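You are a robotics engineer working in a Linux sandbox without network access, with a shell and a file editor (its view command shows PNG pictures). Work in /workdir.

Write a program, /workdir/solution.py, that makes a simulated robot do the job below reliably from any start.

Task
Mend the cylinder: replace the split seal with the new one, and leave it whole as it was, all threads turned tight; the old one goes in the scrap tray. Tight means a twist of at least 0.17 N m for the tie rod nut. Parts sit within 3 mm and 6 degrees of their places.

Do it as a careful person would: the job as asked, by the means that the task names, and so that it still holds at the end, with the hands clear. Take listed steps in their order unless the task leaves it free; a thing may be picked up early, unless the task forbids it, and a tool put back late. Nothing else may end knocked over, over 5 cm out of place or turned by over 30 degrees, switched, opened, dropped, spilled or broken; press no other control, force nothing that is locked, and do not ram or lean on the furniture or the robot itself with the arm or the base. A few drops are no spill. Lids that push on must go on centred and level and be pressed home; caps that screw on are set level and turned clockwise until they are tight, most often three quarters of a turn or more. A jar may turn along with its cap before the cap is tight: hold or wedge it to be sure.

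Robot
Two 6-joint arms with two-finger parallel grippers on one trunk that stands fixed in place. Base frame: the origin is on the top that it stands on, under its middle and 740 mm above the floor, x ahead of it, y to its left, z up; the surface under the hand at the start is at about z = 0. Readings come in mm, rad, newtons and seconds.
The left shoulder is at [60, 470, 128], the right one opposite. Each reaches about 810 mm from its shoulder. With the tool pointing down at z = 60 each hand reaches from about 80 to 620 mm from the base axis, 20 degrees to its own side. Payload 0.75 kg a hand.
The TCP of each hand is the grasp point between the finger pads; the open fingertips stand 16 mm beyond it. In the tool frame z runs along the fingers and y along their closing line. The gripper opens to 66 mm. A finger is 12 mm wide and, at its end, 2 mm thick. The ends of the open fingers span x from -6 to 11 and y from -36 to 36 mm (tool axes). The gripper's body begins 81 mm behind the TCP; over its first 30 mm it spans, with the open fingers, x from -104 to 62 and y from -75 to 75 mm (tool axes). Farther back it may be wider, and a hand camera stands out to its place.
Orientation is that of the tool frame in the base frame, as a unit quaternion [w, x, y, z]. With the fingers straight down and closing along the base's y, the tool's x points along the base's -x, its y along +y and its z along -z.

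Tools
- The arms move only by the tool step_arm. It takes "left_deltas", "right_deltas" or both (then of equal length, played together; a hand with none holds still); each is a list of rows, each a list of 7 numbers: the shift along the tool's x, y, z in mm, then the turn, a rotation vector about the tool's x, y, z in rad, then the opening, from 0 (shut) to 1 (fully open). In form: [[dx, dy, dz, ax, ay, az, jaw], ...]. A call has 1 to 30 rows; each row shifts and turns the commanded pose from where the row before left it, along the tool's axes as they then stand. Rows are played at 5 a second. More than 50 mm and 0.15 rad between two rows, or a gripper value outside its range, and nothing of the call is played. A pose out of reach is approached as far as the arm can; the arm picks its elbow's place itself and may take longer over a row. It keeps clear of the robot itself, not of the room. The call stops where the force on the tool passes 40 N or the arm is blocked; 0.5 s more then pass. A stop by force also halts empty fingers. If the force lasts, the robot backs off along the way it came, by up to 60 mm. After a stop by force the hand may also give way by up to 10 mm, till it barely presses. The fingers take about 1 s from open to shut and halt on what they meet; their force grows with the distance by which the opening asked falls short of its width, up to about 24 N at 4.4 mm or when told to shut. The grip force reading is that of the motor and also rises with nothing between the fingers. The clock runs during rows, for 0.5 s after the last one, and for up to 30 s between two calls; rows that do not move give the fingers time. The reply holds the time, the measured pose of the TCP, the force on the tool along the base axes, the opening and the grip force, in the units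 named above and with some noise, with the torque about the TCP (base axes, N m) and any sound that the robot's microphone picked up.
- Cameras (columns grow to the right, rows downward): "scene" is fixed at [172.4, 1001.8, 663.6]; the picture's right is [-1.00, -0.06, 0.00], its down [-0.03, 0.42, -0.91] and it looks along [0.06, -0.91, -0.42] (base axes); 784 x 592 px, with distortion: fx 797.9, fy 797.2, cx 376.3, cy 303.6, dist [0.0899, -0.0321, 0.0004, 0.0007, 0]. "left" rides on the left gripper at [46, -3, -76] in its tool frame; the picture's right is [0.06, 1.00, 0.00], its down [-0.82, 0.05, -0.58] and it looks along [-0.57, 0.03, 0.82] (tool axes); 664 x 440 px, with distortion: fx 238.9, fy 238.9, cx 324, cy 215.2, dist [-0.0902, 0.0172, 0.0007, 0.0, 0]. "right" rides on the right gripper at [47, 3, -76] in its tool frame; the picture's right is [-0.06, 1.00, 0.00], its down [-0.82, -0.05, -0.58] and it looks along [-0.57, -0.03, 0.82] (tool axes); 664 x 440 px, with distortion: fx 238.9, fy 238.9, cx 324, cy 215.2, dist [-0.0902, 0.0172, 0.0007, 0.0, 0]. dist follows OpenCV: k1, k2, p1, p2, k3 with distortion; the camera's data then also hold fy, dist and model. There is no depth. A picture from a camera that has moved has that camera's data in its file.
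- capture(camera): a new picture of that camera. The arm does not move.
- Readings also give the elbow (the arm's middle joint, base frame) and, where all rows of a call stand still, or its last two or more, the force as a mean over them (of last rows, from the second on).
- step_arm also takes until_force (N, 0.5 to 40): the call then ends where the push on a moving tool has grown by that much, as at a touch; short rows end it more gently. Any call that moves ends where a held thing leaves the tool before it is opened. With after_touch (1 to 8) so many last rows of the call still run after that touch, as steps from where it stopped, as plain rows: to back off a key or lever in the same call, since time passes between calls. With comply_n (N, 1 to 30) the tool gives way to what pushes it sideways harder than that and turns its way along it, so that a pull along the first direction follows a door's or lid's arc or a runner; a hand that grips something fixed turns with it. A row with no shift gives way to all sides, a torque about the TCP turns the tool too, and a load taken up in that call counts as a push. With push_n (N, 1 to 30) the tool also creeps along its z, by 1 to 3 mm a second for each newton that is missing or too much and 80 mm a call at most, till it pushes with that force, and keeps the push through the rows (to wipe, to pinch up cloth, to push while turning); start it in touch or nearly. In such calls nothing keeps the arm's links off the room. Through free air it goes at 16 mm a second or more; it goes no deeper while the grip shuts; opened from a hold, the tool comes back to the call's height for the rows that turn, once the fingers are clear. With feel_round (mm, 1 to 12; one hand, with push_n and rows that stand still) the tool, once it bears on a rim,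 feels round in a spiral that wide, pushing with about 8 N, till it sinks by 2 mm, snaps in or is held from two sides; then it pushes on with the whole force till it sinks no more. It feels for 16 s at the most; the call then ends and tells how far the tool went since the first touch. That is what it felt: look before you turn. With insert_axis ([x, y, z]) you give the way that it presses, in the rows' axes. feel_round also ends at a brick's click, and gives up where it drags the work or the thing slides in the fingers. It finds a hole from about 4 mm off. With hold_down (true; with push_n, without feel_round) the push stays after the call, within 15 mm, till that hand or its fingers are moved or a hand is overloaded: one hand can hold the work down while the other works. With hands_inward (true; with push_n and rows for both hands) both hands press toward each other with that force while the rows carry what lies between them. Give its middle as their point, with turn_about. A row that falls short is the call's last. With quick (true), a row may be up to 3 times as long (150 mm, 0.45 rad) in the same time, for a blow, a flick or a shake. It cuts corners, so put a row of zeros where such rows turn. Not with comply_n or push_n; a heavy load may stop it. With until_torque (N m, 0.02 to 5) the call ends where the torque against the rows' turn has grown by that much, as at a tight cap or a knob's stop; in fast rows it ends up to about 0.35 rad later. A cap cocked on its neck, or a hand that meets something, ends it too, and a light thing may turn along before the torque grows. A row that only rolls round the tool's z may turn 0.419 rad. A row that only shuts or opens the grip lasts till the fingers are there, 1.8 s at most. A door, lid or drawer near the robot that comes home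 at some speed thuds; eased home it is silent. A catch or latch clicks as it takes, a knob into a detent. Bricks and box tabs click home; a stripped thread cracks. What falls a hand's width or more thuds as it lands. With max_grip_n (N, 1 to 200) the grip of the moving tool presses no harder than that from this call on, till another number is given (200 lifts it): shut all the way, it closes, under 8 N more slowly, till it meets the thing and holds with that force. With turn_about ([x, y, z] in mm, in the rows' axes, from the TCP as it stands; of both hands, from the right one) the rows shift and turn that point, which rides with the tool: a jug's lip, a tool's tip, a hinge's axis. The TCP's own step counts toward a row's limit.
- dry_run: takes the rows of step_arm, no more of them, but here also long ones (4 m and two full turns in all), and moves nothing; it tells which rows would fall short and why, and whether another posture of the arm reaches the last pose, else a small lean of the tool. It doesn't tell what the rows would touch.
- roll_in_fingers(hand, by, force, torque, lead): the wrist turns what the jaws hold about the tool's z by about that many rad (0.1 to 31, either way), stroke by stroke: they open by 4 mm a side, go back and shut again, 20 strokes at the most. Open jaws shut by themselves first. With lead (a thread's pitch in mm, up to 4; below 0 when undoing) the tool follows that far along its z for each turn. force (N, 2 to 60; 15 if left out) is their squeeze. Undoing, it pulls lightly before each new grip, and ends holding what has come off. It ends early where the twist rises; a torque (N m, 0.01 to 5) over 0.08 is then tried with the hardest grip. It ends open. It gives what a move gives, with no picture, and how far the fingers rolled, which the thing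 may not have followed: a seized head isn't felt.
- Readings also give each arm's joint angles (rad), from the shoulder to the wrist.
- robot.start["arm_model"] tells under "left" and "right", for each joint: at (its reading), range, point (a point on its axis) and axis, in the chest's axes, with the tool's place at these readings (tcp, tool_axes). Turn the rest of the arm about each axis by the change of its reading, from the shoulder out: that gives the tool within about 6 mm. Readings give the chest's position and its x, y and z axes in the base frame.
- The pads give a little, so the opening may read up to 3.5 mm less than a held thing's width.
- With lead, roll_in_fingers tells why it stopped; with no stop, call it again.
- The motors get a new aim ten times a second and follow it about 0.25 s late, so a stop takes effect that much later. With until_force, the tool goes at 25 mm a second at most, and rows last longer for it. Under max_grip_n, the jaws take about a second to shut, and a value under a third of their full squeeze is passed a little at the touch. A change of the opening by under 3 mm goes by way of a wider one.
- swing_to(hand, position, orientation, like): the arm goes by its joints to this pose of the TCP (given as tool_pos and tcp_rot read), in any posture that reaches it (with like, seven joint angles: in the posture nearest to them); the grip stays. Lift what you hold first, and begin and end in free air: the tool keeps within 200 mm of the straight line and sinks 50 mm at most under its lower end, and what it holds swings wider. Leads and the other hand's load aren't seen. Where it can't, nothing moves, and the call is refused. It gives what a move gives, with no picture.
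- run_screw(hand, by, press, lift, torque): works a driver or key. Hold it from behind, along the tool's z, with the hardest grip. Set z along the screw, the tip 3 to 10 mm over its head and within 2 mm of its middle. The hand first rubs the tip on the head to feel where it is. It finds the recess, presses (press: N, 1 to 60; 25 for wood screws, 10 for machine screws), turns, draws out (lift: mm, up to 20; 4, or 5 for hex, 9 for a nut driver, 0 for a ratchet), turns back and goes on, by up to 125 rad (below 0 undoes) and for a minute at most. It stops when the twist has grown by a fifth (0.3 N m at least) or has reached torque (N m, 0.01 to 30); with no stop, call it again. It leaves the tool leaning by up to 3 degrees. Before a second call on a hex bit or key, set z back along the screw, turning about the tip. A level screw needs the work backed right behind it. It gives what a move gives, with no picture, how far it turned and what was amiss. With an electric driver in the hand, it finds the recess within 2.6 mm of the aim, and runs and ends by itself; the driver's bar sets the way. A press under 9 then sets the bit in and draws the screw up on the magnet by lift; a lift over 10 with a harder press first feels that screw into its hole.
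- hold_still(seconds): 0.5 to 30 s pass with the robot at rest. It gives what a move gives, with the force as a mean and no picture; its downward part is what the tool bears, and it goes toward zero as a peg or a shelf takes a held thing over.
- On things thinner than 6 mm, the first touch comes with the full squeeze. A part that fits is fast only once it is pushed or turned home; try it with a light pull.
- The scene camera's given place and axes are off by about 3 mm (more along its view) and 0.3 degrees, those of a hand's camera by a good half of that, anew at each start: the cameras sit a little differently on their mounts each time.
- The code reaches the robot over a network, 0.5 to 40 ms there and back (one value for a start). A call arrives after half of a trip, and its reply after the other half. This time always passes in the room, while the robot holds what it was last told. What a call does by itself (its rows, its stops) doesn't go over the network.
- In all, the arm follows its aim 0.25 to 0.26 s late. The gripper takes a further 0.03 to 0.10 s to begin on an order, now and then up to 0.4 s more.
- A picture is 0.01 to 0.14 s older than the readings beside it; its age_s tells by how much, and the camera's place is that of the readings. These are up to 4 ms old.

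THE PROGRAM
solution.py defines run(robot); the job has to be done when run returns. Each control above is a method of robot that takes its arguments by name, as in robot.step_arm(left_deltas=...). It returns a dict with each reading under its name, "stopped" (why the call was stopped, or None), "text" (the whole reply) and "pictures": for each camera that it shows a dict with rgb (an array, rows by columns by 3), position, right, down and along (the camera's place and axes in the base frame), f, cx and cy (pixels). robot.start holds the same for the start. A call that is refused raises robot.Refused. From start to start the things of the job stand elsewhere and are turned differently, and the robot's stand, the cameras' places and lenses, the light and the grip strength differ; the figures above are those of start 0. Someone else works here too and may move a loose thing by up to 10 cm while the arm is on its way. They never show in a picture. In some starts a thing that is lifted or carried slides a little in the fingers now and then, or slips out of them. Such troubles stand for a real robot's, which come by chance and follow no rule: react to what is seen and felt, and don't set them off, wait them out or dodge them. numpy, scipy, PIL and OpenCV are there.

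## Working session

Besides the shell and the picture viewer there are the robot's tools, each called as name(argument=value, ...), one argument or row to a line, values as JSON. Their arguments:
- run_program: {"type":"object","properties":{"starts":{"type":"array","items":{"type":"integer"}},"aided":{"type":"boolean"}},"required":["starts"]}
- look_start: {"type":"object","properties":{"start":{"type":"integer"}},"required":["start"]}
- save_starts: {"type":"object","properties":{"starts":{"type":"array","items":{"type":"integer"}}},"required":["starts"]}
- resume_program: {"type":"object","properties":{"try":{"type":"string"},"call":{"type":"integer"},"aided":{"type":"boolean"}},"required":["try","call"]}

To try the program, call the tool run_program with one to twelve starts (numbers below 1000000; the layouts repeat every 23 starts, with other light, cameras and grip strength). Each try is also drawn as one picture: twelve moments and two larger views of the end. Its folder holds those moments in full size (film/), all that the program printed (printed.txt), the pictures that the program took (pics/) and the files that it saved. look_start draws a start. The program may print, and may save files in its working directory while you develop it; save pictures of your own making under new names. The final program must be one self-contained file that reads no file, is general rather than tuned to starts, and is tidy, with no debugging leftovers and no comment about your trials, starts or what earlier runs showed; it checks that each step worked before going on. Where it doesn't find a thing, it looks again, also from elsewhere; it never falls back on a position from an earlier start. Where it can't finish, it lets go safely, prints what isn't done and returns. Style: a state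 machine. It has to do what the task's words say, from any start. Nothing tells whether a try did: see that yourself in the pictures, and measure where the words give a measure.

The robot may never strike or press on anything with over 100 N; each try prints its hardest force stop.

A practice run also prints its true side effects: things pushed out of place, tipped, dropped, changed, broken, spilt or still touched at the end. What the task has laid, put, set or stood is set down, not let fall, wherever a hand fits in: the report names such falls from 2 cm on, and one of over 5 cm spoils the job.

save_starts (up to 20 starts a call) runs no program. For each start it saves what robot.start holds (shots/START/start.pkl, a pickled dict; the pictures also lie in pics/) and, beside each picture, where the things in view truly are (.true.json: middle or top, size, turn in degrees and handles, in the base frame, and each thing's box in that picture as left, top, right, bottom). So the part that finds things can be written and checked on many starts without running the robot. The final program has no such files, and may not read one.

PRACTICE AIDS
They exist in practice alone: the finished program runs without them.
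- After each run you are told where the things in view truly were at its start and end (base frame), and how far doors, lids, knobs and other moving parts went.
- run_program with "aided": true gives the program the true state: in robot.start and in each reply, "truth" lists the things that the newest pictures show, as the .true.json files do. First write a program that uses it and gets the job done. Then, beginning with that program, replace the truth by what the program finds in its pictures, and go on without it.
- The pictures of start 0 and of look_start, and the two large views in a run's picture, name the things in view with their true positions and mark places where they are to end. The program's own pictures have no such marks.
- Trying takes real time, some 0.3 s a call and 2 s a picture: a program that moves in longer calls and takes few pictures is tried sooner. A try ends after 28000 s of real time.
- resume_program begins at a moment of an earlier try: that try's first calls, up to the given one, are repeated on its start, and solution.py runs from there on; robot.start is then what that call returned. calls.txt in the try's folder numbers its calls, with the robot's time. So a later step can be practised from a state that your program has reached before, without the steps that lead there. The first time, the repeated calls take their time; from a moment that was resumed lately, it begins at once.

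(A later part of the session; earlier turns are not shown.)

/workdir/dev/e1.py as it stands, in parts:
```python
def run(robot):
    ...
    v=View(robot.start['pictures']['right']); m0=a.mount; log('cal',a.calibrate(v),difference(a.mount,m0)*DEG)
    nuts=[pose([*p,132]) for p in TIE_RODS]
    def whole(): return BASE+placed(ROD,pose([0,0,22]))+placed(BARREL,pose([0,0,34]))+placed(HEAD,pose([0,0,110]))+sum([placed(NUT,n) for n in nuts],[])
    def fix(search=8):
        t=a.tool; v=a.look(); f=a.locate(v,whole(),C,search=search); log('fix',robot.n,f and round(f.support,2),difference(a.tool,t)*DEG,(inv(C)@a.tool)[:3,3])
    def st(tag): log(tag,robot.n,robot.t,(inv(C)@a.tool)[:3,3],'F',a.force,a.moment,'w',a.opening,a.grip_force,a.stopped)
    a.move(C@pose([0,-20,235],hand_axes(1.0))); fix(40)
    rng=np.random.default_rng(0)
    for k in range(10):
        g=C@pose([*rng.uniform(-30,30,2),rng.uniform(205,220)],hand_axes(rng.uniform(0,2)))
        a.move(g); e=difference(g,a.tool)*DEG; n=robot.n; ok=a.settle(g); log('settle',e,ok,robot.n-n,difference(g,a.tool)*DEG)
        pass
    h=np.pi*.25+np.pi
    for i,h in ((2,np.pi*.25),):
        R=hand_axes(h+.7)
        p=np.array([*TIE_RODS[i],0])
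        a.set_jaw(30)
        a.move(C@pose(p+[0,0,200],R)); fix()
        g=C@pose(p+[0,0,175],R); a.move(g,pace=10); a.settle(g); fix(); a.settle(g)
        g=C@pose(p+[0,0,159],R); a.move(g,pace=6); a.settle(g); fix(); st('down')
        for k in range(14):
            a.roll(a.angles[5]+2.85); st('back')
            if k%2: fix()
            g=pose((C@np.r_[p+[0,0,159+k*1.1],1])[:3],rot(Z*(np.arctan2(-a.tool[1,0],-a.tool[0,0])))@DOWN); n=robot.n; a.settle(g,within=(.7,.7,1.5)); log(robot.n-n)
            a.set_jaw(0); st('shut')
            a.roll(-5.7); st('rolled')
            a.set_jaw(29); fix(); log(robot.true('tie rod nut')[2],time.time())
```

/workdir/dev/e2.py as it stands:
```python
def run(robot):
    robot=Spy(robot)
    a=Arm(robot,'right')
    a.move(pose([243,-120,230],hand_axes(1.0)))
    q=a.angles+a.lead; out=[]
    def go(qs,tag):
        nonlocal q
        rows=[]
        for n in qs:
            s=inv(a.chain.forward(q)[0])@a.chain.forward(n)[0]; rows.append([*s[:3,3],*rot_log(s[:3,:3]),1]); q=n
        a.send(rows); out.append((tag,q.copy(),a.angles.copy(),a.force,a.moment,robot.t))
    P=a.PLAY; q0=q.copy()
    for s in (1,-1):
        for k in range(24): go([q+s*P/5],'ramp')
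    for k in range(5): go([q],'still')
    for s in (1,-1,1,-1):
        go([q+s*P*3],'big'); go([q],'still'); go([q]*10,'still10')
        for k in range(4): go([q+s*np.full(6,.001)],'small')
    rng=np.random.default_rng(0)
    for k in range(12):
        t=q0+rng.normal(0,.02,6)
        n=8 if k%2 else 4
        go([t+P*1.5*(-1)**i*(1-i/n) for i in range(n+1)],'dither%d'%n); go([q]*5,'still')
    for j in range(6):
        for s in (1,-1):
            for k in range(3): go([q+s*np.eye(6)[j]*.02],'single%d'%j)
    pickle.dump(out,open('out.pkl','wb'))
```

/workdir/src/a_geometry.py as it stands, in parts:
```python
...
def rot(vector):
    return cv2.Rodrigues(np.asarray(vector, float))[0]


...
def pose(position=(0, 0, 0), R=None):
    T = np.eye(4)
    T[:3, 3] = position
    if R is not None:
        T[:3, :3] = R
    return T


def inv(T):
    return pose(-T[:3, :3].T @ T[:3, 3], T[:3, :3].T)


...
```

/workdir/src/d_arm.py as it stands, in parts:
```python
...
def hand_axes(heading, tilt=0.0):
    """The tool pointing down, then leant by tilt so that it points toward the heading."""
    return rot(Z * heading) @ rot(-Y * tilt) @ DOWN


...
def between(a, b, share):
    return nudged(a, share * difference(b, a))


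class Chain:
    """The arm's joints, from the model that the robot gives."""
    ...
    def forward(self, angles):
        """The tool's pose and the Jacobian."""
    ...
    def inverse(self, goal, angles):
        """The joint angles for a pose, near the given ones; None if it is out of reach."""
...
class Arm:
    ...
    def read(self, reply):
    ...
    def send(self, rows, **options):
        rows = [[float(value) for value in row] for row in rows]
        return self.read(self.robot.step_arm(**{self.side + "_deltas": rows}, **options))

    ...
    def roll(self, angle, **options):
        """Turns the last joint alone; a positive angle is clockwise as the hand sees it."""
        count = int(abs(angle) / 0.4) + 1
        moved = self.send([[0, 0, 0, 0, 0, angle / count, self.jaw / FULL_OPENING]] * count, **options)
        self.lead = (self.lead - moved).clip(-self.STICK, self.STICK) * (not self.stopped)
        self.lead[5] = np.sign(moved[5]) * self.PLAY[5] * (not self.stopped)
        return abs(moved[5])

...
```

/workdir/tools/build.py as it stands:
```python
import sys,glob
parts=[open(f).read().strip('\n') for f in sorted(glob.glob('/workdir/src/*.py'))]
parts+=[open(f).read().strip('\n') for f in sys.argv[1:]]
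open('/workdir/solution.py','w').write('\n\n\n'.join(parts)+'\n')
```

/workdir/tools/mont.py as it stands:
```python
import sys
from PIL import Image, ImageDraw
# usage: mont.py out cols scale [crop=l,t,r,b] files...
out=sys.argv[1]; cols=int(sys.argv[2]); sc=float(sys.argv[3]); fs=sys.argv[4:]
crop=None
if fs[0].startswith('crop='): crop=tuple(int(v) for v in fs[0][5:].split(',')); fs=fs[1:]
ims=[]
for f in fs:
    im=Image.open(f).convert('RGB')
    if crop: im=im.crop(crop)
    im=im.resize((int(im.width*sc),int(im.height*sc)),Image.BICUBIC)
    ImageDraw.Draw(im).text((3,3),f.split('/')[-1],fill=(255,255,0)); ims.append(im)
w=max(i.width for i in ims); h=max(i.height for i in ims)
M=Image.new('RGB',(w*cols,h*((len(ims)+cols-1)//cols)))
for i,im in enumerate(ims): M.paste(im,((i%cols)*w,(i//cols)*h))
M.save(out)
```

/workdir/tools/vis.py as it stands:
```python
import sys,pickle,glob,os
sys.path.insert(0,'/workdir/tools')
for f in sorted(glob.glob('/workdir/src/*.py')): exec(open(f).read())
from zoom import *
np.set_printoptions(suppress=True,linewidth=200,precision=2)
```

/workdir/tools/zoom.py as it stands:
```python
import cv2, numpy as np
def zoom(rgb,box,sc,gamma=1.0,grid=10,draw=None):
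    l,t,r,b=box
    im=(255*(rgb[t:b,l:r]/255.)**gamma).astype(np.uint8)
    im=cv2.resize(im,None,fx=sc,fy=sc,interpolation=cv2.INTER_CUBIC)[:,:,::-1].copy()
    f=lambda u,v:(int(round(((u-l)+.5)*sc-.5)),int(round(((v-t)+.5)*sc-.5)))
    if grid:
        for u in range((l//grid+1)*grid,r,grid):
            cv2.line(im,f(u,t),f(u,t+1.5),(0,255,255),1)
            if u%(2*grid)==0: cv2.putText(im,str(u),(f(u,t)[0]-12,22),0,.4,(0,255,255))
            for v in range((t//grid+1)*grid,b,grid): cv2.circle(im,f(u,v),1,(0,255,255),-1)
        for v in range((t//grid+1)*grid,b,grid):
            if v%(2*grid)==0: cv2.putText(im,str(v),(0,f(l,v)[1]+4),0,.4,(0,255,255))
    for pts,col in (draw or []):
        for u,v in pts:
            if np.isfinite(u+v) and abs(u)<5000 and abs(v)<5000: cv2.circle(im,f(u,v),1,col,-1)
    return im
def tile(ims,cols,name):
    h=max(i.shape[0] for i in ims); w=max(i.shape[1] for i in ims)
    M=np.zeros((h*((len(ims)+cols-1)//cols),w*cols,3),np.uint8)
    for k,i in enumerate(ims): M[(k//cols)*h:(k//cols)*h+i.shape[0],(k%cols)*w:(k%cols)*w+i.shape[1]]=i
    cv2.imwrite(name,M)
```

```bash
cd /workdir && cat > tools/an3.py <<'E'
exec(open('/workdir/tools/vis.py').read())
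s=pickle.load(open('shots/3/start.pkl','rb')); ch=Chain(s,'right')
o=pickle.load(open('runs/005_start3/out.pkl','rb'))
L=np.array([(q-a)*1000 for t,q,a,f,m,tt in o]); W=np.array([np.r_[f,m] for t,q,a,f,m,tt in o])
A=np.c_[W,np.ones(len(W))]
c=np.linalg.lstsq(A,L,rcond=None)[0]; print(c.T,'\nresid',(L-A@c).std(0),L.std(0))
B=np.c_[L,np.ones(len(W))]
c=np.linalg.lstsq(B,W,rcond=None)[0]; np.set_printoptions(precision=4); print(c.T,'\nresid',(W-B@c).std(0),W.std(0))
J=ch.forward(o[0][2])[1].copy(); J[:3]/=1000
print('J',J); print('J^-T',np.linalg.inv(J.T)); print('pinv(Jv^T)',np.linalg.pinv(J[:3].T)); print('pinv(Jw^T)',np.linalg.pinv(J[3:].T))
print('J^T c',J.T@c.T[:,:6]*1000)
E
python3 tools/an3.py
```

```text
[[ 1.06 -0.55  0.16 -0.71 -4.85  4.37 -2.21]
 [-0.58 -2.07  3.65  4.3  -9.58 -8.98 -2.01]
 [-0.15  0.02  1.42 12.98 -1.34 -6.75  0.27]
 [ 0.39 -0.29  0.04 -5.25 -8.31  9.33  2.54]
 [ 0.58 -0.05 -0.    3.04 -5.31 10.62  1.98]
 [-0.09  0.25  0.02  0.42 -7.   10.27  3.91]] 
resid [1.75 3.03 3.08 1.73 3.1  1.98] [ 2.35 14.17  6.43  2.    3.43  2.26]
[[ 0.0778 -0.1282  0.3007  0.016   0.2793 -0.0445 -0.6097]
 [-0.1219 -0.2804  0.5509 -0.1174  0.541  -0.0356 -2.0416]
 [ 0.0272  0.0525  0.4076  0.0148  0.2379 -0.0815 -0.5097]
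 [-0.0096  0.0019  0.0087 -0.0153  0.018   0.0064 -0.0047]
 [-0.0003 -0.0011 -0.0043 -0.0051 -0.0086 -0.0108  0.0603]
 [ 0.0029  0.0004  0.      0.0036  0.0002  0.0015 -0.0075]] 
resid [1.6832 3.1962 2.3415 0.1953 0.1067 0.0292] [2.2288 4.3092 4.0057 0.2134 0.1247 0.0331]
J [[-0.3511  0.0448 -0.0887 -0.1771 -0.092   0.0001]
 [ 0.183   0.0864 -0.1708  0.092  -0.1772 -0.    ]
 [ 0.     -0.3959 -0.298  -0.0006  0.002   0.    ]
 [ 0.     -0.8875 -0.8875  0.4607 -0.8875 -0.0023]
 [ 0.      0.4609  0.4609  0.8872  0.4608 -0.0104]
 [ 1.      0.     -0.      0.024  -0.0028 -0.9999]]
J^-T [[-2.2304  1.6037 -2.1273 -0.0228  0.5175 -2.2325]
 [ 1.1582  3.088  -4.0963  0.0119  1.0115  1.1557]
 [ 0.      0.0841 -3.4456 -0.      3.3614 -0.0095]
 [-0.2313 -0.6165  0.8111  0.4587 -1.0827 -0.2172]
 [-0.4453  0.3202 -0.4235  0.8834  0.5629 -0.4257]
 [ 0.005  -0.0019  0.0025 -0.0102 -0.0034 -0.9953]]
pinv(Jv^T) [[-1.787   0.6911 -0.9236 -0.9019 -1.086   0.0003]
 [ 0.9292  1.3249 -1.775   0.4659 -2.0852 -0.0001]
 [ 0.0009 -1.7245 -1.0634 -0.0017  0.1844 -0.    ]]
pinv(Jw^T) [[-0.0079 -0.2958 -0.2958  0.461  -0.2958  0.004 ]
 [-0.0152  0.1536  0.1536  0.8878  0.1536  0.0057]
 [ 0.5002  0.      0.     -0.0051 -0.0014 -0.5   ]]
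J^T c [[ -46.7284   -5.8988   -4.7655  -23.5449    1.1241   10.6689]
 [  -9.4232  -52.9119 -110.0087   -4.025   -54.8547   16.5205]
 [  14.2073   41.4437 -251.9128   25.4629 -207.9635   23.6427]
 [ -29.6389   -3.1627   -2.5704  -25.1139    0.8088   -1.952 ]
 [  22.8787   59.413  -134.2219   30.6042 -141.0155   -0.4223]
 [  -2.8708   -0.3817   -0.0041   -3.4674   -0.1826   -1.4532]]
```

```bash
cd /workdir && python3 - <<'E'
s=open('dev/e1.py').read()
s=s.replace("a.roll(a.angles[5]+2.85)","a.roll(2.85-a.angles[5])").replace("for k in range(14):","for k in range(8):")
s=s.replace("    rng=np","""    J=open('joints.txt','w',buffering=1); cmd=[a.chain.forward(a.angles+a.lead)[0],a.angles+a.lead]; send=a.send
    def spy(rows,**o):
        q0=a.angles; l0=a.lead.copy(); c0=cmd[1]
        for r in rows:
            cmd[0]=cmd[0]@pose(r[:3],rot(r[3:6])); q=a.chain.inverse(cmd[0],cmd[1])
            if q is not None: cmd[1]=q
        m=send(rows,**o); print(robot.n,len(rows),'dcmd',((cmd[1]-c0)*1000).round(),'dq',(m*1000).round(),'lead0',(l0*1000).round(),'true0',((c0-q0)*1000).round(),'true1',((cmd[1]-a.angles)*1000).round(),file=J); return m
    a.send=spy
    rng=np""").replace("k*1.1","k*1.2").replace("for k in range(10):","for k in range(5):")
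open('dev/e1.py','w').write(s)
E
python3 tools/build.py dev/common.py dev/e1.py
```

```text
(no output)
```

run_program(
  starts=[3],
  aided=true,
)

```text
start 3: the program ran to its end; ended at 172 s after 119 calls; force stops 0; side effects: none; picture: runs/007_start3/film.png
truly, at the start (base frame, mm): piston rod middle [243.0, 0.0, 98.0], turned -90.0 degrees; new seal middle [76.0, -81.0, 7.0], turned 63.0 degrees; cylinder barrel middle [243.0, 0.0, 74.0], turned -90.0 degrees; cylinder head middle [237.0, 0.0, 129.0], turned -90.0 degrees; tie rod nut middle [215.0, 28.0, 143.0], turned -90.0 degrees; tie rod nut middle [271.0, 28.0, 143.0], turned -90.0 degrees; tie rod nut middle [215.0, -28.0, 143.0], turned -90.0 degrees; tie rod nut middle [271.0, -28.0, 143.0], turned -90.0 degrees; scrap tray top [243.0, -290.0, 4.0], turned -90.0 degrees; scrap tray middle [243.0, -290.0, 11.0], turned -90.0 degrees; leaflet middle [537.0, 103.0, 133.0], turned -89.0 degrees; yellow-capped suction cup middle [68.0, -230.0, 22.0], turned -80.0 degrees
truly, at the end (base frame, mm): piston rod middle [243.0, 0.0, 98.0], turned -90.0 degrees; new seal middle [76.0, -81.0, 7.0], turned 63.0 degrees; cylinder barrel middle [243.0, 0.0, 74.0], turned -90.0 degrees; cylinder head middle [237.0, 0.0, 130.0], turned -90.0 degrees; tie rod nut middle [215.0, 28.0, 143.0], turned -90.0 degrees; tie rod nut middle [271.0, 28.0, 143.0], turned -90.0 degrees; tie rod nut middle [215.0, -28.0, 150.0], turned -19.0 degrees; tie rod nut middle [271.0, -28.0, 143.0], turned -90.0 degrees; scrap tray top [243.0, -290.0, 4.0], turned -90.0 degrees; yellow-capped suction cup middle [68.0, -230.0, 22.0], turned -80.0 degrees; brass stem nut middle [278.0, 480.0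, 7.0], turned -90.0 degrees; bellows cup middle [348.0, 480.0, 15.0], turned -90.0 degrees; scrap tray middle [243.0, -290.0, 11.0], turned -90.0 degrees; brass stem nut middle [278.0, 545.0, 7.0], turned -90.0 degrees; bellows cup middle [348.0, 545.0, 15.0], turned -90.0 degrees; backing plate middle [206.0, 550.0, 16.0], turned -90.0 degrees
```

```bash
cd /workdir && cut -c1-170 runs/007_start3/log.txt | grep -v '^fix' ; head -50 runs/007_start3/joints.txt
```

```text
cal True [-0.17  0.49  1.01 -0.03  0.04  0.09]
settle [ 0.63 -0.24  2.31  0.39 -0.17 -0.59] False 10 [ 0.52  0.73 -1.62 -0.44 -0.11  0.06]
settle [-0.29 -1.01 -2.22 -0.16  0.36  0.25] True 2 [ 0.3   0.02 -0.27  0.44  0.1  -0.06]
settle [-0.48 -2.88 18.98  1.65 -0.87 -0.32] True 8 [-0.18 -0.27  0.23  0.29  0.45  0.05]
settle [ 1.22  1.26  7.62  0.66 -0.43 -0.01] False 10 [-0.69  0.98 -0.62 -0.23  0.07  0.02]
settle [-0.61  0.39 -2.11 -0.4   0.38 -0.05] True 6 [ 0.11  0.07 -0.06  0.37  0.26 -0.05]
down 55 74.9 [-27.52 -27.84 158.6 ] F [0.2 3.1 5.7] [-0.25  0.    0.  ] w 30.1 0.0 None
back 56 77.4 [-27.75 -28.08 155.68] F [-0.8 -2.4  0.7] [-0.01  0.09 -0.02] w 30.1 0.0 None
1
shut 58 79.5 [-27.93 -28.25 158.81] F [-3.2 -8.3 -0.2] [ 0.25 -0.31  0.03] w 21.8 26.1 None
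rolled 59 83.0 [-28.19 -28.16 159.77] F [-4.3 -9.3 -0.5] [ 0.16 -0.24 -0.02] w 21.2 26.3 None
([215.0, -28.0, 144.0], -128.0, 0, [133.0, 155.0]) 1797881527.0058665
back 62 87.8 [-27.39 -27.16 159.37] F [-1.3 -1.   0.6] [ 0.11 -0.12  0.05] w 29.0 0.1 None
1
shut 65 90.1 [-28.   -27.83 159.45] F [-1.9 -3.2  0.9] [-0.11 -0.11  0.  ] w 21.5 26.2 None
rolled 66 93.6 [-28.15 -27.79 160.51] F [-2.1 -5.3  0. ] [ 0.2   0.   -0.04] w 21.1 26.1 None
([215.0, -28.0, 145.0], -164.0, 0, [134.0, 156.0]) 1797881546.905911
back 69 98.4 [-27.6  -27.43 160.62] F [-2.  -2.6  0. ] [-0.12 -0.02  0.03] w 29.2 0.0 None
0
shut 70 99.4 [-27.61 -27.3  160.71] F [1.2 5.3 6.7] [-0.4   0.15  0.04] w 21.3 25.7 None
rolled 71 103.0 [-27.58 -27.44 161.43] F [-1.5 -4.4  0.6] [-0.22 -0.12 -0.01] w 21.2 25.9 None
([215.0, -28.0, 146.0], 159.0, 0, [135.0, 157.0]) 1797881558.617898
back 74 107.8 [-27.26 -26.99 160.85] F [-2.3 -3.8 -1.7] [ 0.32 -0.21 -0.01] w 29.2 0.1 None
2
shut 78 111.2 [-28.02 -27.78 164.26] F [ -6.3 -17.7  -2.4] [ 0.44 -0.07 -0.05] w 21.0 26.2 None
rolled 79 114.8 [-28.12 -27.81 165.26] F [ -6.8 -13.6  -2.6] [ 0.37 -0.15 -0.05] w 21.0 26.2 None
([215.0, -28.0, 147.0], 124.0, 0, [136.0, 158.0]) 1797881576.3709295
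back 82 119.5 [-26.57 -27.03 165.57] F [-2.1 -5.5 -2.9] [ 0.32 -0.19  0.02] w 29.2 0.0 None
2
shut 85 122.8 [-28.16 -28.47 163.21] F [2.3 6.4 5.8] [-0.21  0.04 -0.02] w 21.1 26.0 None
rolled 86 126.3 [-28.35 -28.43 164.02] F [ 0.6 -1.   0.4] [ 0.33 -0.22 -0.05] w 21.1 26.6 None
([215.0, -28.0, 149.0], 87.0, 0, [138.0, 160.0]) 1797881589.7788923
back 89 131.4 [-28.81 -29.07 162.83] F [-1.7 -3.2 -1. ] [ 0.28 -0.13  0.  ] w 29.2 0.0 None
1
shut 92 133.7 [-28.05 -27.4  165.93] F [ -6.1 -14.3  -2.9] [ 0.32 -0.19 -0.04] w 21.1 25.8 None
rolled 93 137.3 [-27.69 -27.65 166.74] F [-3.4 -7.   0.8] [-0.09 -0.24 -0.05] w 21.1 26.4 None
([215.0, -28.0, 150.0], 51.0, 0, [139.0, 161.0]) 1797881603.3828866
back 96 142.0 [-26.56 -26.78 167.37] F [-2.5 -8.7 -2.6] [ 0.09  0.02 -0.01] w 28.9 0.0 None
7
shut 104 151.1 [-28.04 -28.07 165.82] F [3.6 7.4 6.6] [-0.4  -0.09 -0.07] w 21.1 26.1 None
rolled 105 154.6 [-27.85 -28.29 166.43] F [2.8 9.3 8.4] [-0.21 -0.13  0.02] w 21.1 25.7 None
([215.0, -28.0, 150.0], 16.0, 0, [139.0, 161.0]) 1797881621.3006222
back 108 159.5 [-28.8  -28.06 165.15] F [-1.  -4.7 -2. ] [ 0.31 -0.09  0.01] w 28.9 0.0 None
6
shut 116 167.6 [-27.61 -27.45 165.46] F [ 3.2 12.1  9.7] [-0.4   0.07 -0.02] w 21.3 25.8 None
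rolled 117 171.2 [-27.86 -27.88 165.53] F [-1.1 -5.5 -0.2] [ 0.39 -0.19  0.  ] w 21.3 26.0 None
([215.0, -28.0, 150.0], -19.0, 0, [139.0, 161.0]) 1797881638.9225435
4 11 dcmd [ -15.  -27.  107.   18. -128.  908.] dq [  -9.    1.   91.   18. -118.  894.] lead0 [ 1.  7. -5.  5.  1. -3.] true0 [ 1.  7. -5.  5.  1. -3.] true1 [ -5. -21.  10.   5.  -9.  12.]
5 3 dcmd [-1. -5.  0. -0. -2.  9.] dq [-1. -1.  5. -0. -6. 11.] lead0 [ -3. -19.   8.   3.  -5.   3.] true0 [ -5. -21.  10.   5.  -9.  12.] true1 [ -5. -25.   5.   6.  -5.  10.]
6 3 dcmd [ 0. -6.  0. -0. -0. -6.] dq [-0. -0.  0. -0.  0. -0.] lead0 [ -3. -19.   3.   3.  -1.   1.] true0 [ -5. -25.   5.   6.  -5.  10.] true1 [ -4. -30.   5.   6.  -5.   4.]
7 3 dcmd [  0.  -6. -13.  -0.  -0.  -2.] dq [-1. -8.  1. -1. -5. -2.] lead0 [ -3. -19.   3.   4.  -1.  -4.] true0 [ -4. -30.   5.   6.  -5.   4.] true1 [ -4. -28.  -9.   7.  -1.   4.]
8 3 dcmd [-0.  0. -0.  4.  3. -0.] dq [-0. -1. -1.  1. -0. -0.] lead0 [ -2. -15. -11.   5.   3.  -4.] true0 [ -4. -28.  -9.   7.  -1.   4.] true1 [ -3. -28.  -8.  10.   3.   4.]
9 3 dcmd [ 0.  0. 22.  4.  0. -0.] dq [-0. -1.  6.  8.  3.  0.] lead0 [ -2. -14. -10.   5.   7.  -4.] true0 [ -3. -28.  -8.  10.   3.   4.] true1 [ -3. -26.   8.   5.   0.   4.]
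10 3 dcmd [ -0.   0.  -0.  -7. -15.  -1.] dq [ 0. -1.  1. -6. -5. -0.] lead0 [ -2. -13.   6.   0.   4.  -4.] true0 [ -3. -26.   8.   5.   0.   4.] true1 [ -3. -25.   7.   4. -10.   2.]
11 3 dcmd [ -0.  -0. -15.  -0.  -0.   0.] dq [-0. -1. -0. -3. -8.  1.] lead0 [ -2. -12.   5.  -1.  -6.  -4.] true0 [ -3. -25.   7.   4. -10.   2.] true1 [ -4. -24.  -8.   7.  -2.   2.]
12 3 dcmd [ 0.  0. -0.  5.  9. -1.] dq [ 0. -0. -1.  3. -0. -1.] lead0 [ -2. -11. -11.   2.   2.  -4.] true0 [ -4. -24.  -8.   7.  -2.   2.] true1 [ -4. -24.  -8.   9.   7.   1.]
13 3 dcmd [-0.  0. -0.  0.  6.  0.] dq [-0. -0. -1.  2. 12.  0.] lead0 [ -2. -11. -10.   4.   8.  -4.] true0 [ -4. -24.  -8.   9.   7.   1.] true1 [ -3. -24.  -7.   7.   1.   1.]
14 3 dcmd [ 0. 31. -4.  0. -0. -0.] dq [-0. -1.  0.  2. -1. -0.] lead0 [ -2. -11.  -9.   2.   2.  -4.] true0 [ -3. -24.  -7.   7.   1.   1.] true1 [ -3.   8. -11.   6.   3.   1.]
15 16 dcmd [   16.   326.  -609.    -9.   292. -1415.] dq [   13.   366.  -696.   -11.   333. -1412.] lead0 [ -2.  19. -11.   1.   4.  -4.] true0 [ -3.   8. -11.   6.   3.   1.] true1 [ -0. -32.  76.   8. -39.  -2.]
16 3 dcmd [ 0.  0.  6.  0.  3. -4.] dq [ 0. -5. 19. -0. -0. -5.] lead0 [  1. -15.   8.   2.  -5.  -3.] true0 [ -0. -32.  76.   8. -39.  -2.] true1 [ -1. -26.  63.   8. -35.  -1.]
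17 3 dcmd [ 0.  0. -0. -0. -3. -0.] dq [  0.  11. -23.   0.  10.   0.] lead0 [  1. -12.   2.   3.  -5.  -2.] true0 [ -1. -26.  63.   8. -35.  -1.] true1 [ -1. -37.  86.   7. -48.  -2.]
18 16 dcmd [  29.  -76.  136.    7.  -67. 1489.] dq [  27.  -73.  201.   10. -102. 1480.] lead0 [  1. -15.   8.   2.  -5.  -2.] true0 [ -1. -37.  86.   7. -48.  -2.] true1 [  2. -41.  21.   5. -13.   8.]
19 3 dcmd [ -0. -37.  18.  -5.   0.   5.] dq [  0. -33.   8.  -3.   4.   7.] lead0 [  3. -15.  -7.  -1.   5.   3.] true0 [  2. -41.  21.   5. -13.   8.] true1 [  1. -44.  30.   3. -16.   5.]
20 3 dcmd [ -0.  -2. -21.  -1.  -2.  -6.] dq [  1.  -3. -44.  -2.  13.  -3.] lead0 [  3. -15.   3.  -3.   1.   0.] true0 [  1. -44.  30.   3. -16.   5.] true1 [  1. -42.  53.   4. -31.   2.]
21 3 dcmd [  0.   3.  30.   0. -13.  -0.] dq [  1.   2.  37.  -4. -15.  -0.] lead0 [  2. -12.   8.  -2.  -5.  -2.] true0 [  1. -42.  53.   4. -31.   2.] true1 [  0. -41.  46.   8. -29.   3.]
22 3 dcmd [ -0.  -2. -17.   3.  -2.  -0.] dq [  0.  -2.   1.   2. -12.  -2.] lead0 [  2. -14.   8.   2.  -5.  -2.] true0 [  0. -41.  46.   8. -29.   3.] true1 [ -0. -42.  28.   8. -19.   5.]
23 3 dcmd [ 0. -0. -2.  0.  9.  6.] dq [  0. -15.  29.   2. -12.   0.] lead0 [  1. -12. -11.   3.   5.   0.] true0 [ -0. -42.  28.   8. -19.   5.] true1 [ -0. -27.  -3.   7.   2.  11.]
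24 3 dcmd [-0. -0.  0. -7.  0.  3.] dq [  0.  -4. -36.  -2.  25.   7.] lead0 [ 1.  2. -8.  1.  5.  4.] true0 [ -0. -27.  -3.   7.   2.  11.] true1 [ -0. -23.  34.   2. -23.   8.]
25 3 dcmd [ 0. 30. -1. -1.  1. -8.] dq [  1.  30. -22.  -3.  10.  -2.] lead0 [ 1.  6.  8. -4. -5.  1.] true0 [ -0. -23.  34.   2. -23.   8.] true1 [ -1. -23.  55.   4. -32.   3.]
26 3 dcmd [ 0.  1.  5.  0.  1. -1.] dq [ 1.  5. -5. -3.  6. -1.] lead0 [ 1.  5.  8. -2. -5. -4.] true0 [ -1. -23.  55.   4. -32.   3.] true1 [ -2. -28.  65.   7. -38.   2.]
27 5 dcmd [ -82. -296.  498.   12. -218. -423.] dq [ -79. -298.  558.   12. -247. -422.] lead0 [-1. -0.  8.  1. -5. -4.] true0 [ -2. -28.  65.   7. -38.   2.] true1 [ -5. -25.   5.   7.  -8.   1.]
28 3 dcmd [ -0.  -0. -25.  -7.  12.   0.] dq [-2. -0. -8. -0.  1. -3.] lead0 [ -3. -15.  -8.   1.   5.  -3.] true0 [ -5. -25.   5.   7.  -8.   1.] true1 [ -3. -25. -11.   0.   3.   4.]
29 3 dcmd [ -0.  -0. -16.  10.  10.   5.] dq [ -0.  -2. -16.   0.  12.   6.] lead0 [ -2. -14.  -8.  -5.   8.  -0.] true0 [ -3. -25. -11.   0.   3.   4.] true1 [ -3. -24. -12.  10.   1.   3.]
30 3 dcmd [-0. -0. -4.  2. -0. -6.] dq [ 0. -1. -9. -0.  1. -3.] lead0 [ -1. -13.  -8.   4.   5.  -1.] true0 [ -3. -24. -12.  10.   1.   3.] true1 [ -3. -23.  -7.  12.  -1.  -1.]
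31 3 dcmd [  0.   0.  23.   2. -15.  -2.] dq [ -0.  -0.   8.   6. -11.  -6.] lead0 [ -2. -12.  -4.   5.   4.  -4.] true0 [ -3. -23.  -7.  12.  -1.  -1.] true1 [ -3. -23.   8.   7.  -5.   4.]
32 3 dcmd [ 0. -0.  8. -7.  0.  7.] dq [ 0. -0.  1.  0.  0.  4.] lead0 [ -1. -12.   8.   0.  -1.  -0.] true0 [ -3. -23.   8.   7.  -5.   4.] true1 [ -3. -22.  14.   0.  -5.   7.]
33 3 dcmd [ 0.  0.  6. -4.  0.  0.] dq [ 0. -0.  8. -8. -1.  4.] lead0 [ -1. -12.  11.  -5.  -1.   3.] true0 [ -3. -22.  14.   0.  -5.   7.] true1 [ -3. -22.  12.   4.  -4.   2.]
34 3 dcmd [-0.  0. -0.  8. -0. -6.] dq [-0. -1.  8.  4. -3. -5.] lead0 [ -1. -11.   8.  -1.  -0.  -1.] true0 [ -3. -22.  12.   4.  -4.   2.] true1 [ -3. -22.   4.   8.  -2.   2.]
35 3 dcmd [ -0.  -0. -20.  -0.   7.   0.] dq [  0.  -1. -10.   5.   7.  -0.] lead0 [ -1. -11.   0.   3.   3.  -2.] true0 [ -3. -22.   4.   8.  -2.   2.] true1 [ -3. -21.  -6.   3.  -2.   2.]
36 3 dcmd [-0. -0. -4. -6.  0.  0.] dq [-0. -0. -9. -3. -1. -0.] lead0 [ -1. -10.  -8.  -2.   3.  -2.] true0 [ -3. -21.  -6.   3.  -2.   2.] true1 [ -3. -20.  -2.  -0.  -1.   2.]
37 3 dcmd [ 0.  0. 18. -2.  0. -0.] dq [-1. -0.  8. -5.  0.  0.] lead0 [-1. -9. -4. -5.  4. -2.] true0 [ -3. -20.  -2.  -0.  -1.   2.] true1 [ -2. -20.   8.   3.  -1.   2.]
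38 6 dcmd [  31.  175. -248.   -2.   88. -468.] dq [  27.  142. -224.   -4.   77. -469.] lead0 [-0. -9.  6. -2.  3. -2.] true0 [ -2. -20.   8.   3.  -1.   2.] true1 [  2.  13. -16.   5.  10.   3.]
39 3 dcmd [ 0.  3. -0.  6.  0.  6.] dq [ 3.  6. -6.  0.  3.  2.] lead0 [ 3. 15. -8.  0.  5. -1.] true0 [  2.  13. -16.   5.  10.   3.] true1 [ -1.  10. -10.  11.   6.   7.]
40 3 dcmd [  0.  -0.  15. -11.  -0.  -0.] dq [-0.  1.  2. -0.  3. -0.] lead0 [ 1. 12. -3.  5.  2.  3.] true0 [ -1.  10. -10.  11.   6.   7.] true1 [-1. 10.  3.  0.  4.  7.]
41 3 dcmd [-0.  0. -0. -3.  0. -0.] dq [-0.  1.  1. -5.  1. -0.] lead0 [ 1. 11. 10. -5. -1.  3.] true0 [-1. 10.  3.  0.  4.  7.] true1 [-1.  9.  2.  2.  3.  7.]
42 3 dcmd [ -0.   0. -21.   8.   0.   0.] dq [  0.   2. -15.  -0.   5.   0.] lead0 [ 1. 11.  9. -3. -2.  3.] true0 [-1.  9.  2.  2.  3.  7.] true1 [-1.  7. -4. 10. -1.  7.]
43 3 dcmd [ 0. -0. 12.  2. -0. -0.] dq [-0.  3.  0.  5.  3.  0.] lead0 [ 0.  8.  3.  5. -6.  3.] true0 [-1.  7. -4. 10. -1.  7.] true1 [-1.  3.  7.  7. -4.  7.]
44 3 dcmd [ 0. -0.  4. -7.  0. -0.] dq [ 0.  0.  1. -4.  3. -0.] lead0 [ 1.  5. 11.  2. -8.  3.] true0 [-1.  3.  7.  7. -4.  7.] true1 [-1.  3. 10.  3. -7.  7.]
45 1 dcmd [0. 0. 0. 0. 0. 0.] dq [ 0.  0.  0. -0. -0. -0.] lead0 [ 0.  5. 11. -2. -8.  3.] true0 [-1.  3. 10.  3. -7.  7.] true1 [-1.  3. 10.  3. -7.  7.]
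46 8 dcmd [  72. -257.  427.   12. -193. -575.] dq [  69. -223.  423.    7. -190. -573.] lead0 [ 0.  4. 11. -2. -8.  3.] true0 [-1.  3. 10.  3. -7.  7.] true1 [  2. -31.  14.   7. -10.   5.]
48 3 dcmd [  0. -17.  90.  -6. -91.   5.] dq [  1. -20.  90.  -3. -88.   1.] lead0 [  3. -15.   8.   2.  -5.   1.] true0 [  2. -31.  14.   7. -10.   5.] true1 [  1. -28.  13.   5. -14.   9.]
49 3 dcmd [ 0.  0.  4. -0. -9.  4.] dq [ 0. -0.  4. -1. -9.  6.] lead0 [  2. -12.   8.  -0.  -5.   4.] true0 [  1. -28.  13.   5. -14.   9.] true1 [  1. -28.  14.   5. -14.   7.]
51 3 dcmd [0. 0. 2. 0. 0. 0.] dq [ 0. -1.  8.  0. -5.  0.] lead0 [  2. -12.   8.   1.  -5.   3.] true0 [  1. -28.  14.   5. -14.   7.] true1 [  1. -27.   8.   5.  -8.   7.]
52 4 dcmd [ -6.  34.  41.   5. -45.  -8.] dq [ -0.  -0.  42.  -0. -43.  -1.] lead0 [  2. -11.   3.   0.   1.   3.] true0 [  1. -27.   8.   5.  -8.   7.] true1 [ -5.   7.   8.  11. -10.   1.]
53 3 dcmd [ 0.  5. -0.  0. -5. -0.] dq [-2.  3.  0. -0. -4. -2.] lead0 [-4. 19.  4.  5. -2. -4.] true0 [ -5.   7.   8.  11. -10.   1.] true1 [ -3.   9.   8.  11. -11.   3.]
54 3 dcmd [ 0.  0.  6.  5.  0. -0.] dq [-0.  0.  2.  5. -2.  1.] lead0 [-2. 19.  4.  5. -2. -2.] true0 [ -3.   9.   8.  11. -11.   3.] true1 [-3.  8. 12. 11. -9.  2.]
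56 8 dcmd [  -0.   -1.    1.    0.   -2. 3152.] dq [  -1.    1.    8.    2.   -8. 3141.] lead0 [-2. 19.  8.  3. -1. -3.] true0 [-3.  8. 12. 11. -9.  2.] true1 [-2.  6.  5.  9. -3. 12.]
```

```bash
cd /workdir
cat > tools/an4.py <<'E'
exec(open('/workdir/tools/vis.py').read())
for st in range(12):
    s=pickle.load(open(f'shots/{st}/start.pkl','rb')); print(st,s['chest position'],s['arm_model']['right']['point'][0],s['right_tool_pos'],s['left_tool_pos'])
s=pickle.load(open('shots/3/start.pkl','rb')); ch=Chain(s,'right')
def q(p,h,t):
    a=ch.rest.copy(); T0=ch.forward(a)[0]; G=pose(p,hand_axes(h,t))
    for k in range(1,11):
        a=ch.inverse(between(T0,G,k/10),a)
        if a is None: return None
    return a
for p,h,t in [((271,28,159),1.2,0),((271,28,185),1.2,0),((271,28,200),1.2,0),((215,28,185),1.2,0),((243,0,150),1.57,0),((243,0,220),1.57,0),((243,0,220),1.57,.3),((243,0,240),1.57,.2),((243,0,260),1.57,.3),((243,0,260),1.2,.5),((243,0,55),.785,1),((243,0,200),.785,1),((243,-100,55),.785,1),((243,-100,200),.785,1),((150,-200,20),1.2,0),((350,-300,20),.5,0),((243,-390,20),.5,0),((243,-390,20),.5,1),((243,-290,20),.78,1),((180,-187,20),1.1,1),((131,-213,17),1.3,1)]:
    print(p,h,t,q(p,h,t))
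E
python3 tools/an4.py; python3 tools/mont.py v/m.png 4 0.62 shots/{0,1,2,3,4,5,6,7,8,9,10,11}/pics/000_scene.png
```

```text
0 [-0.1, 0.2, 127.9] [60.0, -470.0, -48.0] [262.4, -124.2, 304.1] [272.8, 99.2, 304.4]
1 [0.0, 0.0, 127.9] [60.0, -470.0, -48.0] [334.6, -459.2, 327.7] [300.9, 469.8, 325.8]
2 [0.0, 0.0, 128.1] [60.0, -470.0, -48.0] [367.7, -450.9, 305.5] [300.9, 470.3, 326.0]
3 [-0.1, 0.1, 127.9] [60.0, -470.0, -48.0] [310.8, -170.4, 304.3] [276.8, 87.6, 303.5]
4 [0.1, 0.3, 128.1] [60.0, -470.0, -48.0] [312.6, -167.1, 304.6] [279.8, 77.3, 303.9]
5 [0.0, -0.2, 127.8] [60.0, -470.0, -48.0] [379.9, -437.0, 305.5] [300.6, 470.0, 326.5]
6 [0.0, -0.1, 128.0] [60.0, -470.0, -48.0] [359.5, -451.1, 305.4] [300.5, 470.3, 325.9]
7 [-0.1, 0.1, 128.0] [60.0, -470.0, -48.0] [347.2, -471.7, 305.7] [396.7, 470.6, 301.9]
8 [-0.1, -0.0, 128.1] [60.0, -470.0, -48.0] [299.1, -433.6, 305.9] [300.3, 469.7, 326.5]
9 [0.0, 0.0, 127.9] [60.0, -470.0, -48.0] [279.3, -312.1, 334.3] [300.7, 469.8, 331.1]
10 [-0.1, 0.1, 128.0] [60.0, -470.0, -48.0] [296.3, -194.8, 304.8] [282.4, 67.2, 304.2]
11 [-0.0, 0.1, 128.0] [60.0, -470.0, -48.0] [261.9, -124.4, 329.1] [274.3, 95.6, 304.2]
(271, 28, 159) 1.2 0 [ 1.17  0.73  0.68 -0.    1.73 -0.03]
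(271, 28, 185) 1.2 0 [ 1.17  0.78  0.5  -0.    1.86 -0.03]
(271, 28, 200) 1.2 0 [ 1.17  0.87  0.28 -0.    2.   -0.03]
(215, 28, 185) 1.2 0 [1.27 0.64 0.77 0.   1.74 0.07]
(243, 0, 150) 1.57 0 [ 1.2   0.54  1.05 -0.    1.55 -0.37]
(243, 0, 220) 1.57 0 [ 1.2   0.58  0.75 -0.    1.82 -0.37]
(243, 0, 220) 1.57 0.3 [ 1.15  0.32  1.2   0.12  1.35 -0.43]
(243, 0, 240) 1.57 0.2 [ 1.17  0.4   0.98  0.08  1.57 -0.4 ]
(243, 0, 260) 1.57 0.3 [ 1.15  0.34  1.03  0.12  1.5  -0.41]
(243, 0, 260) 1.2 0.5 [ 1.2   0.17  1.33  0.    1.14 -0.  ]
(243, 0, 55) 0.785 1 [ 1.39  0.35  2.07 -1.9   0.53  2.31]
(243, 0, 200) 0.785 1 [ 1.39  0.07  1.9  -1.12  0.56  1.4 ]
(243, -100, 55) 0.785 1 [ 1.32  0.14  2.44 -2.22  0.57  2.61]
(243, -100, 200) 0.785 1 [ 1.32 -0.24  2.24 -1.16  0.49  1.42]
(150, -200, 20) 1.2 0 [ 1.25  0.03  2.31 -0.    0.81  0.05]
(350, -300, 20) 0.5 0 [ 0.53  0.16  2.11 -0.    0.87  0.03]
(243, -390, 20) 0.5 0 [ 0.41 -0.23  2.59 -0.    0.78 -0.09]
(243, -390, 20) 0.5 1 None
(243, -290, 20) 0.78 1 None
(180, -187, 20) 1.1 1 None
(131, -213, 17) 1.3 1 [ 1.3   0.06  3.01  0.   -0.92 -0.  ]
```

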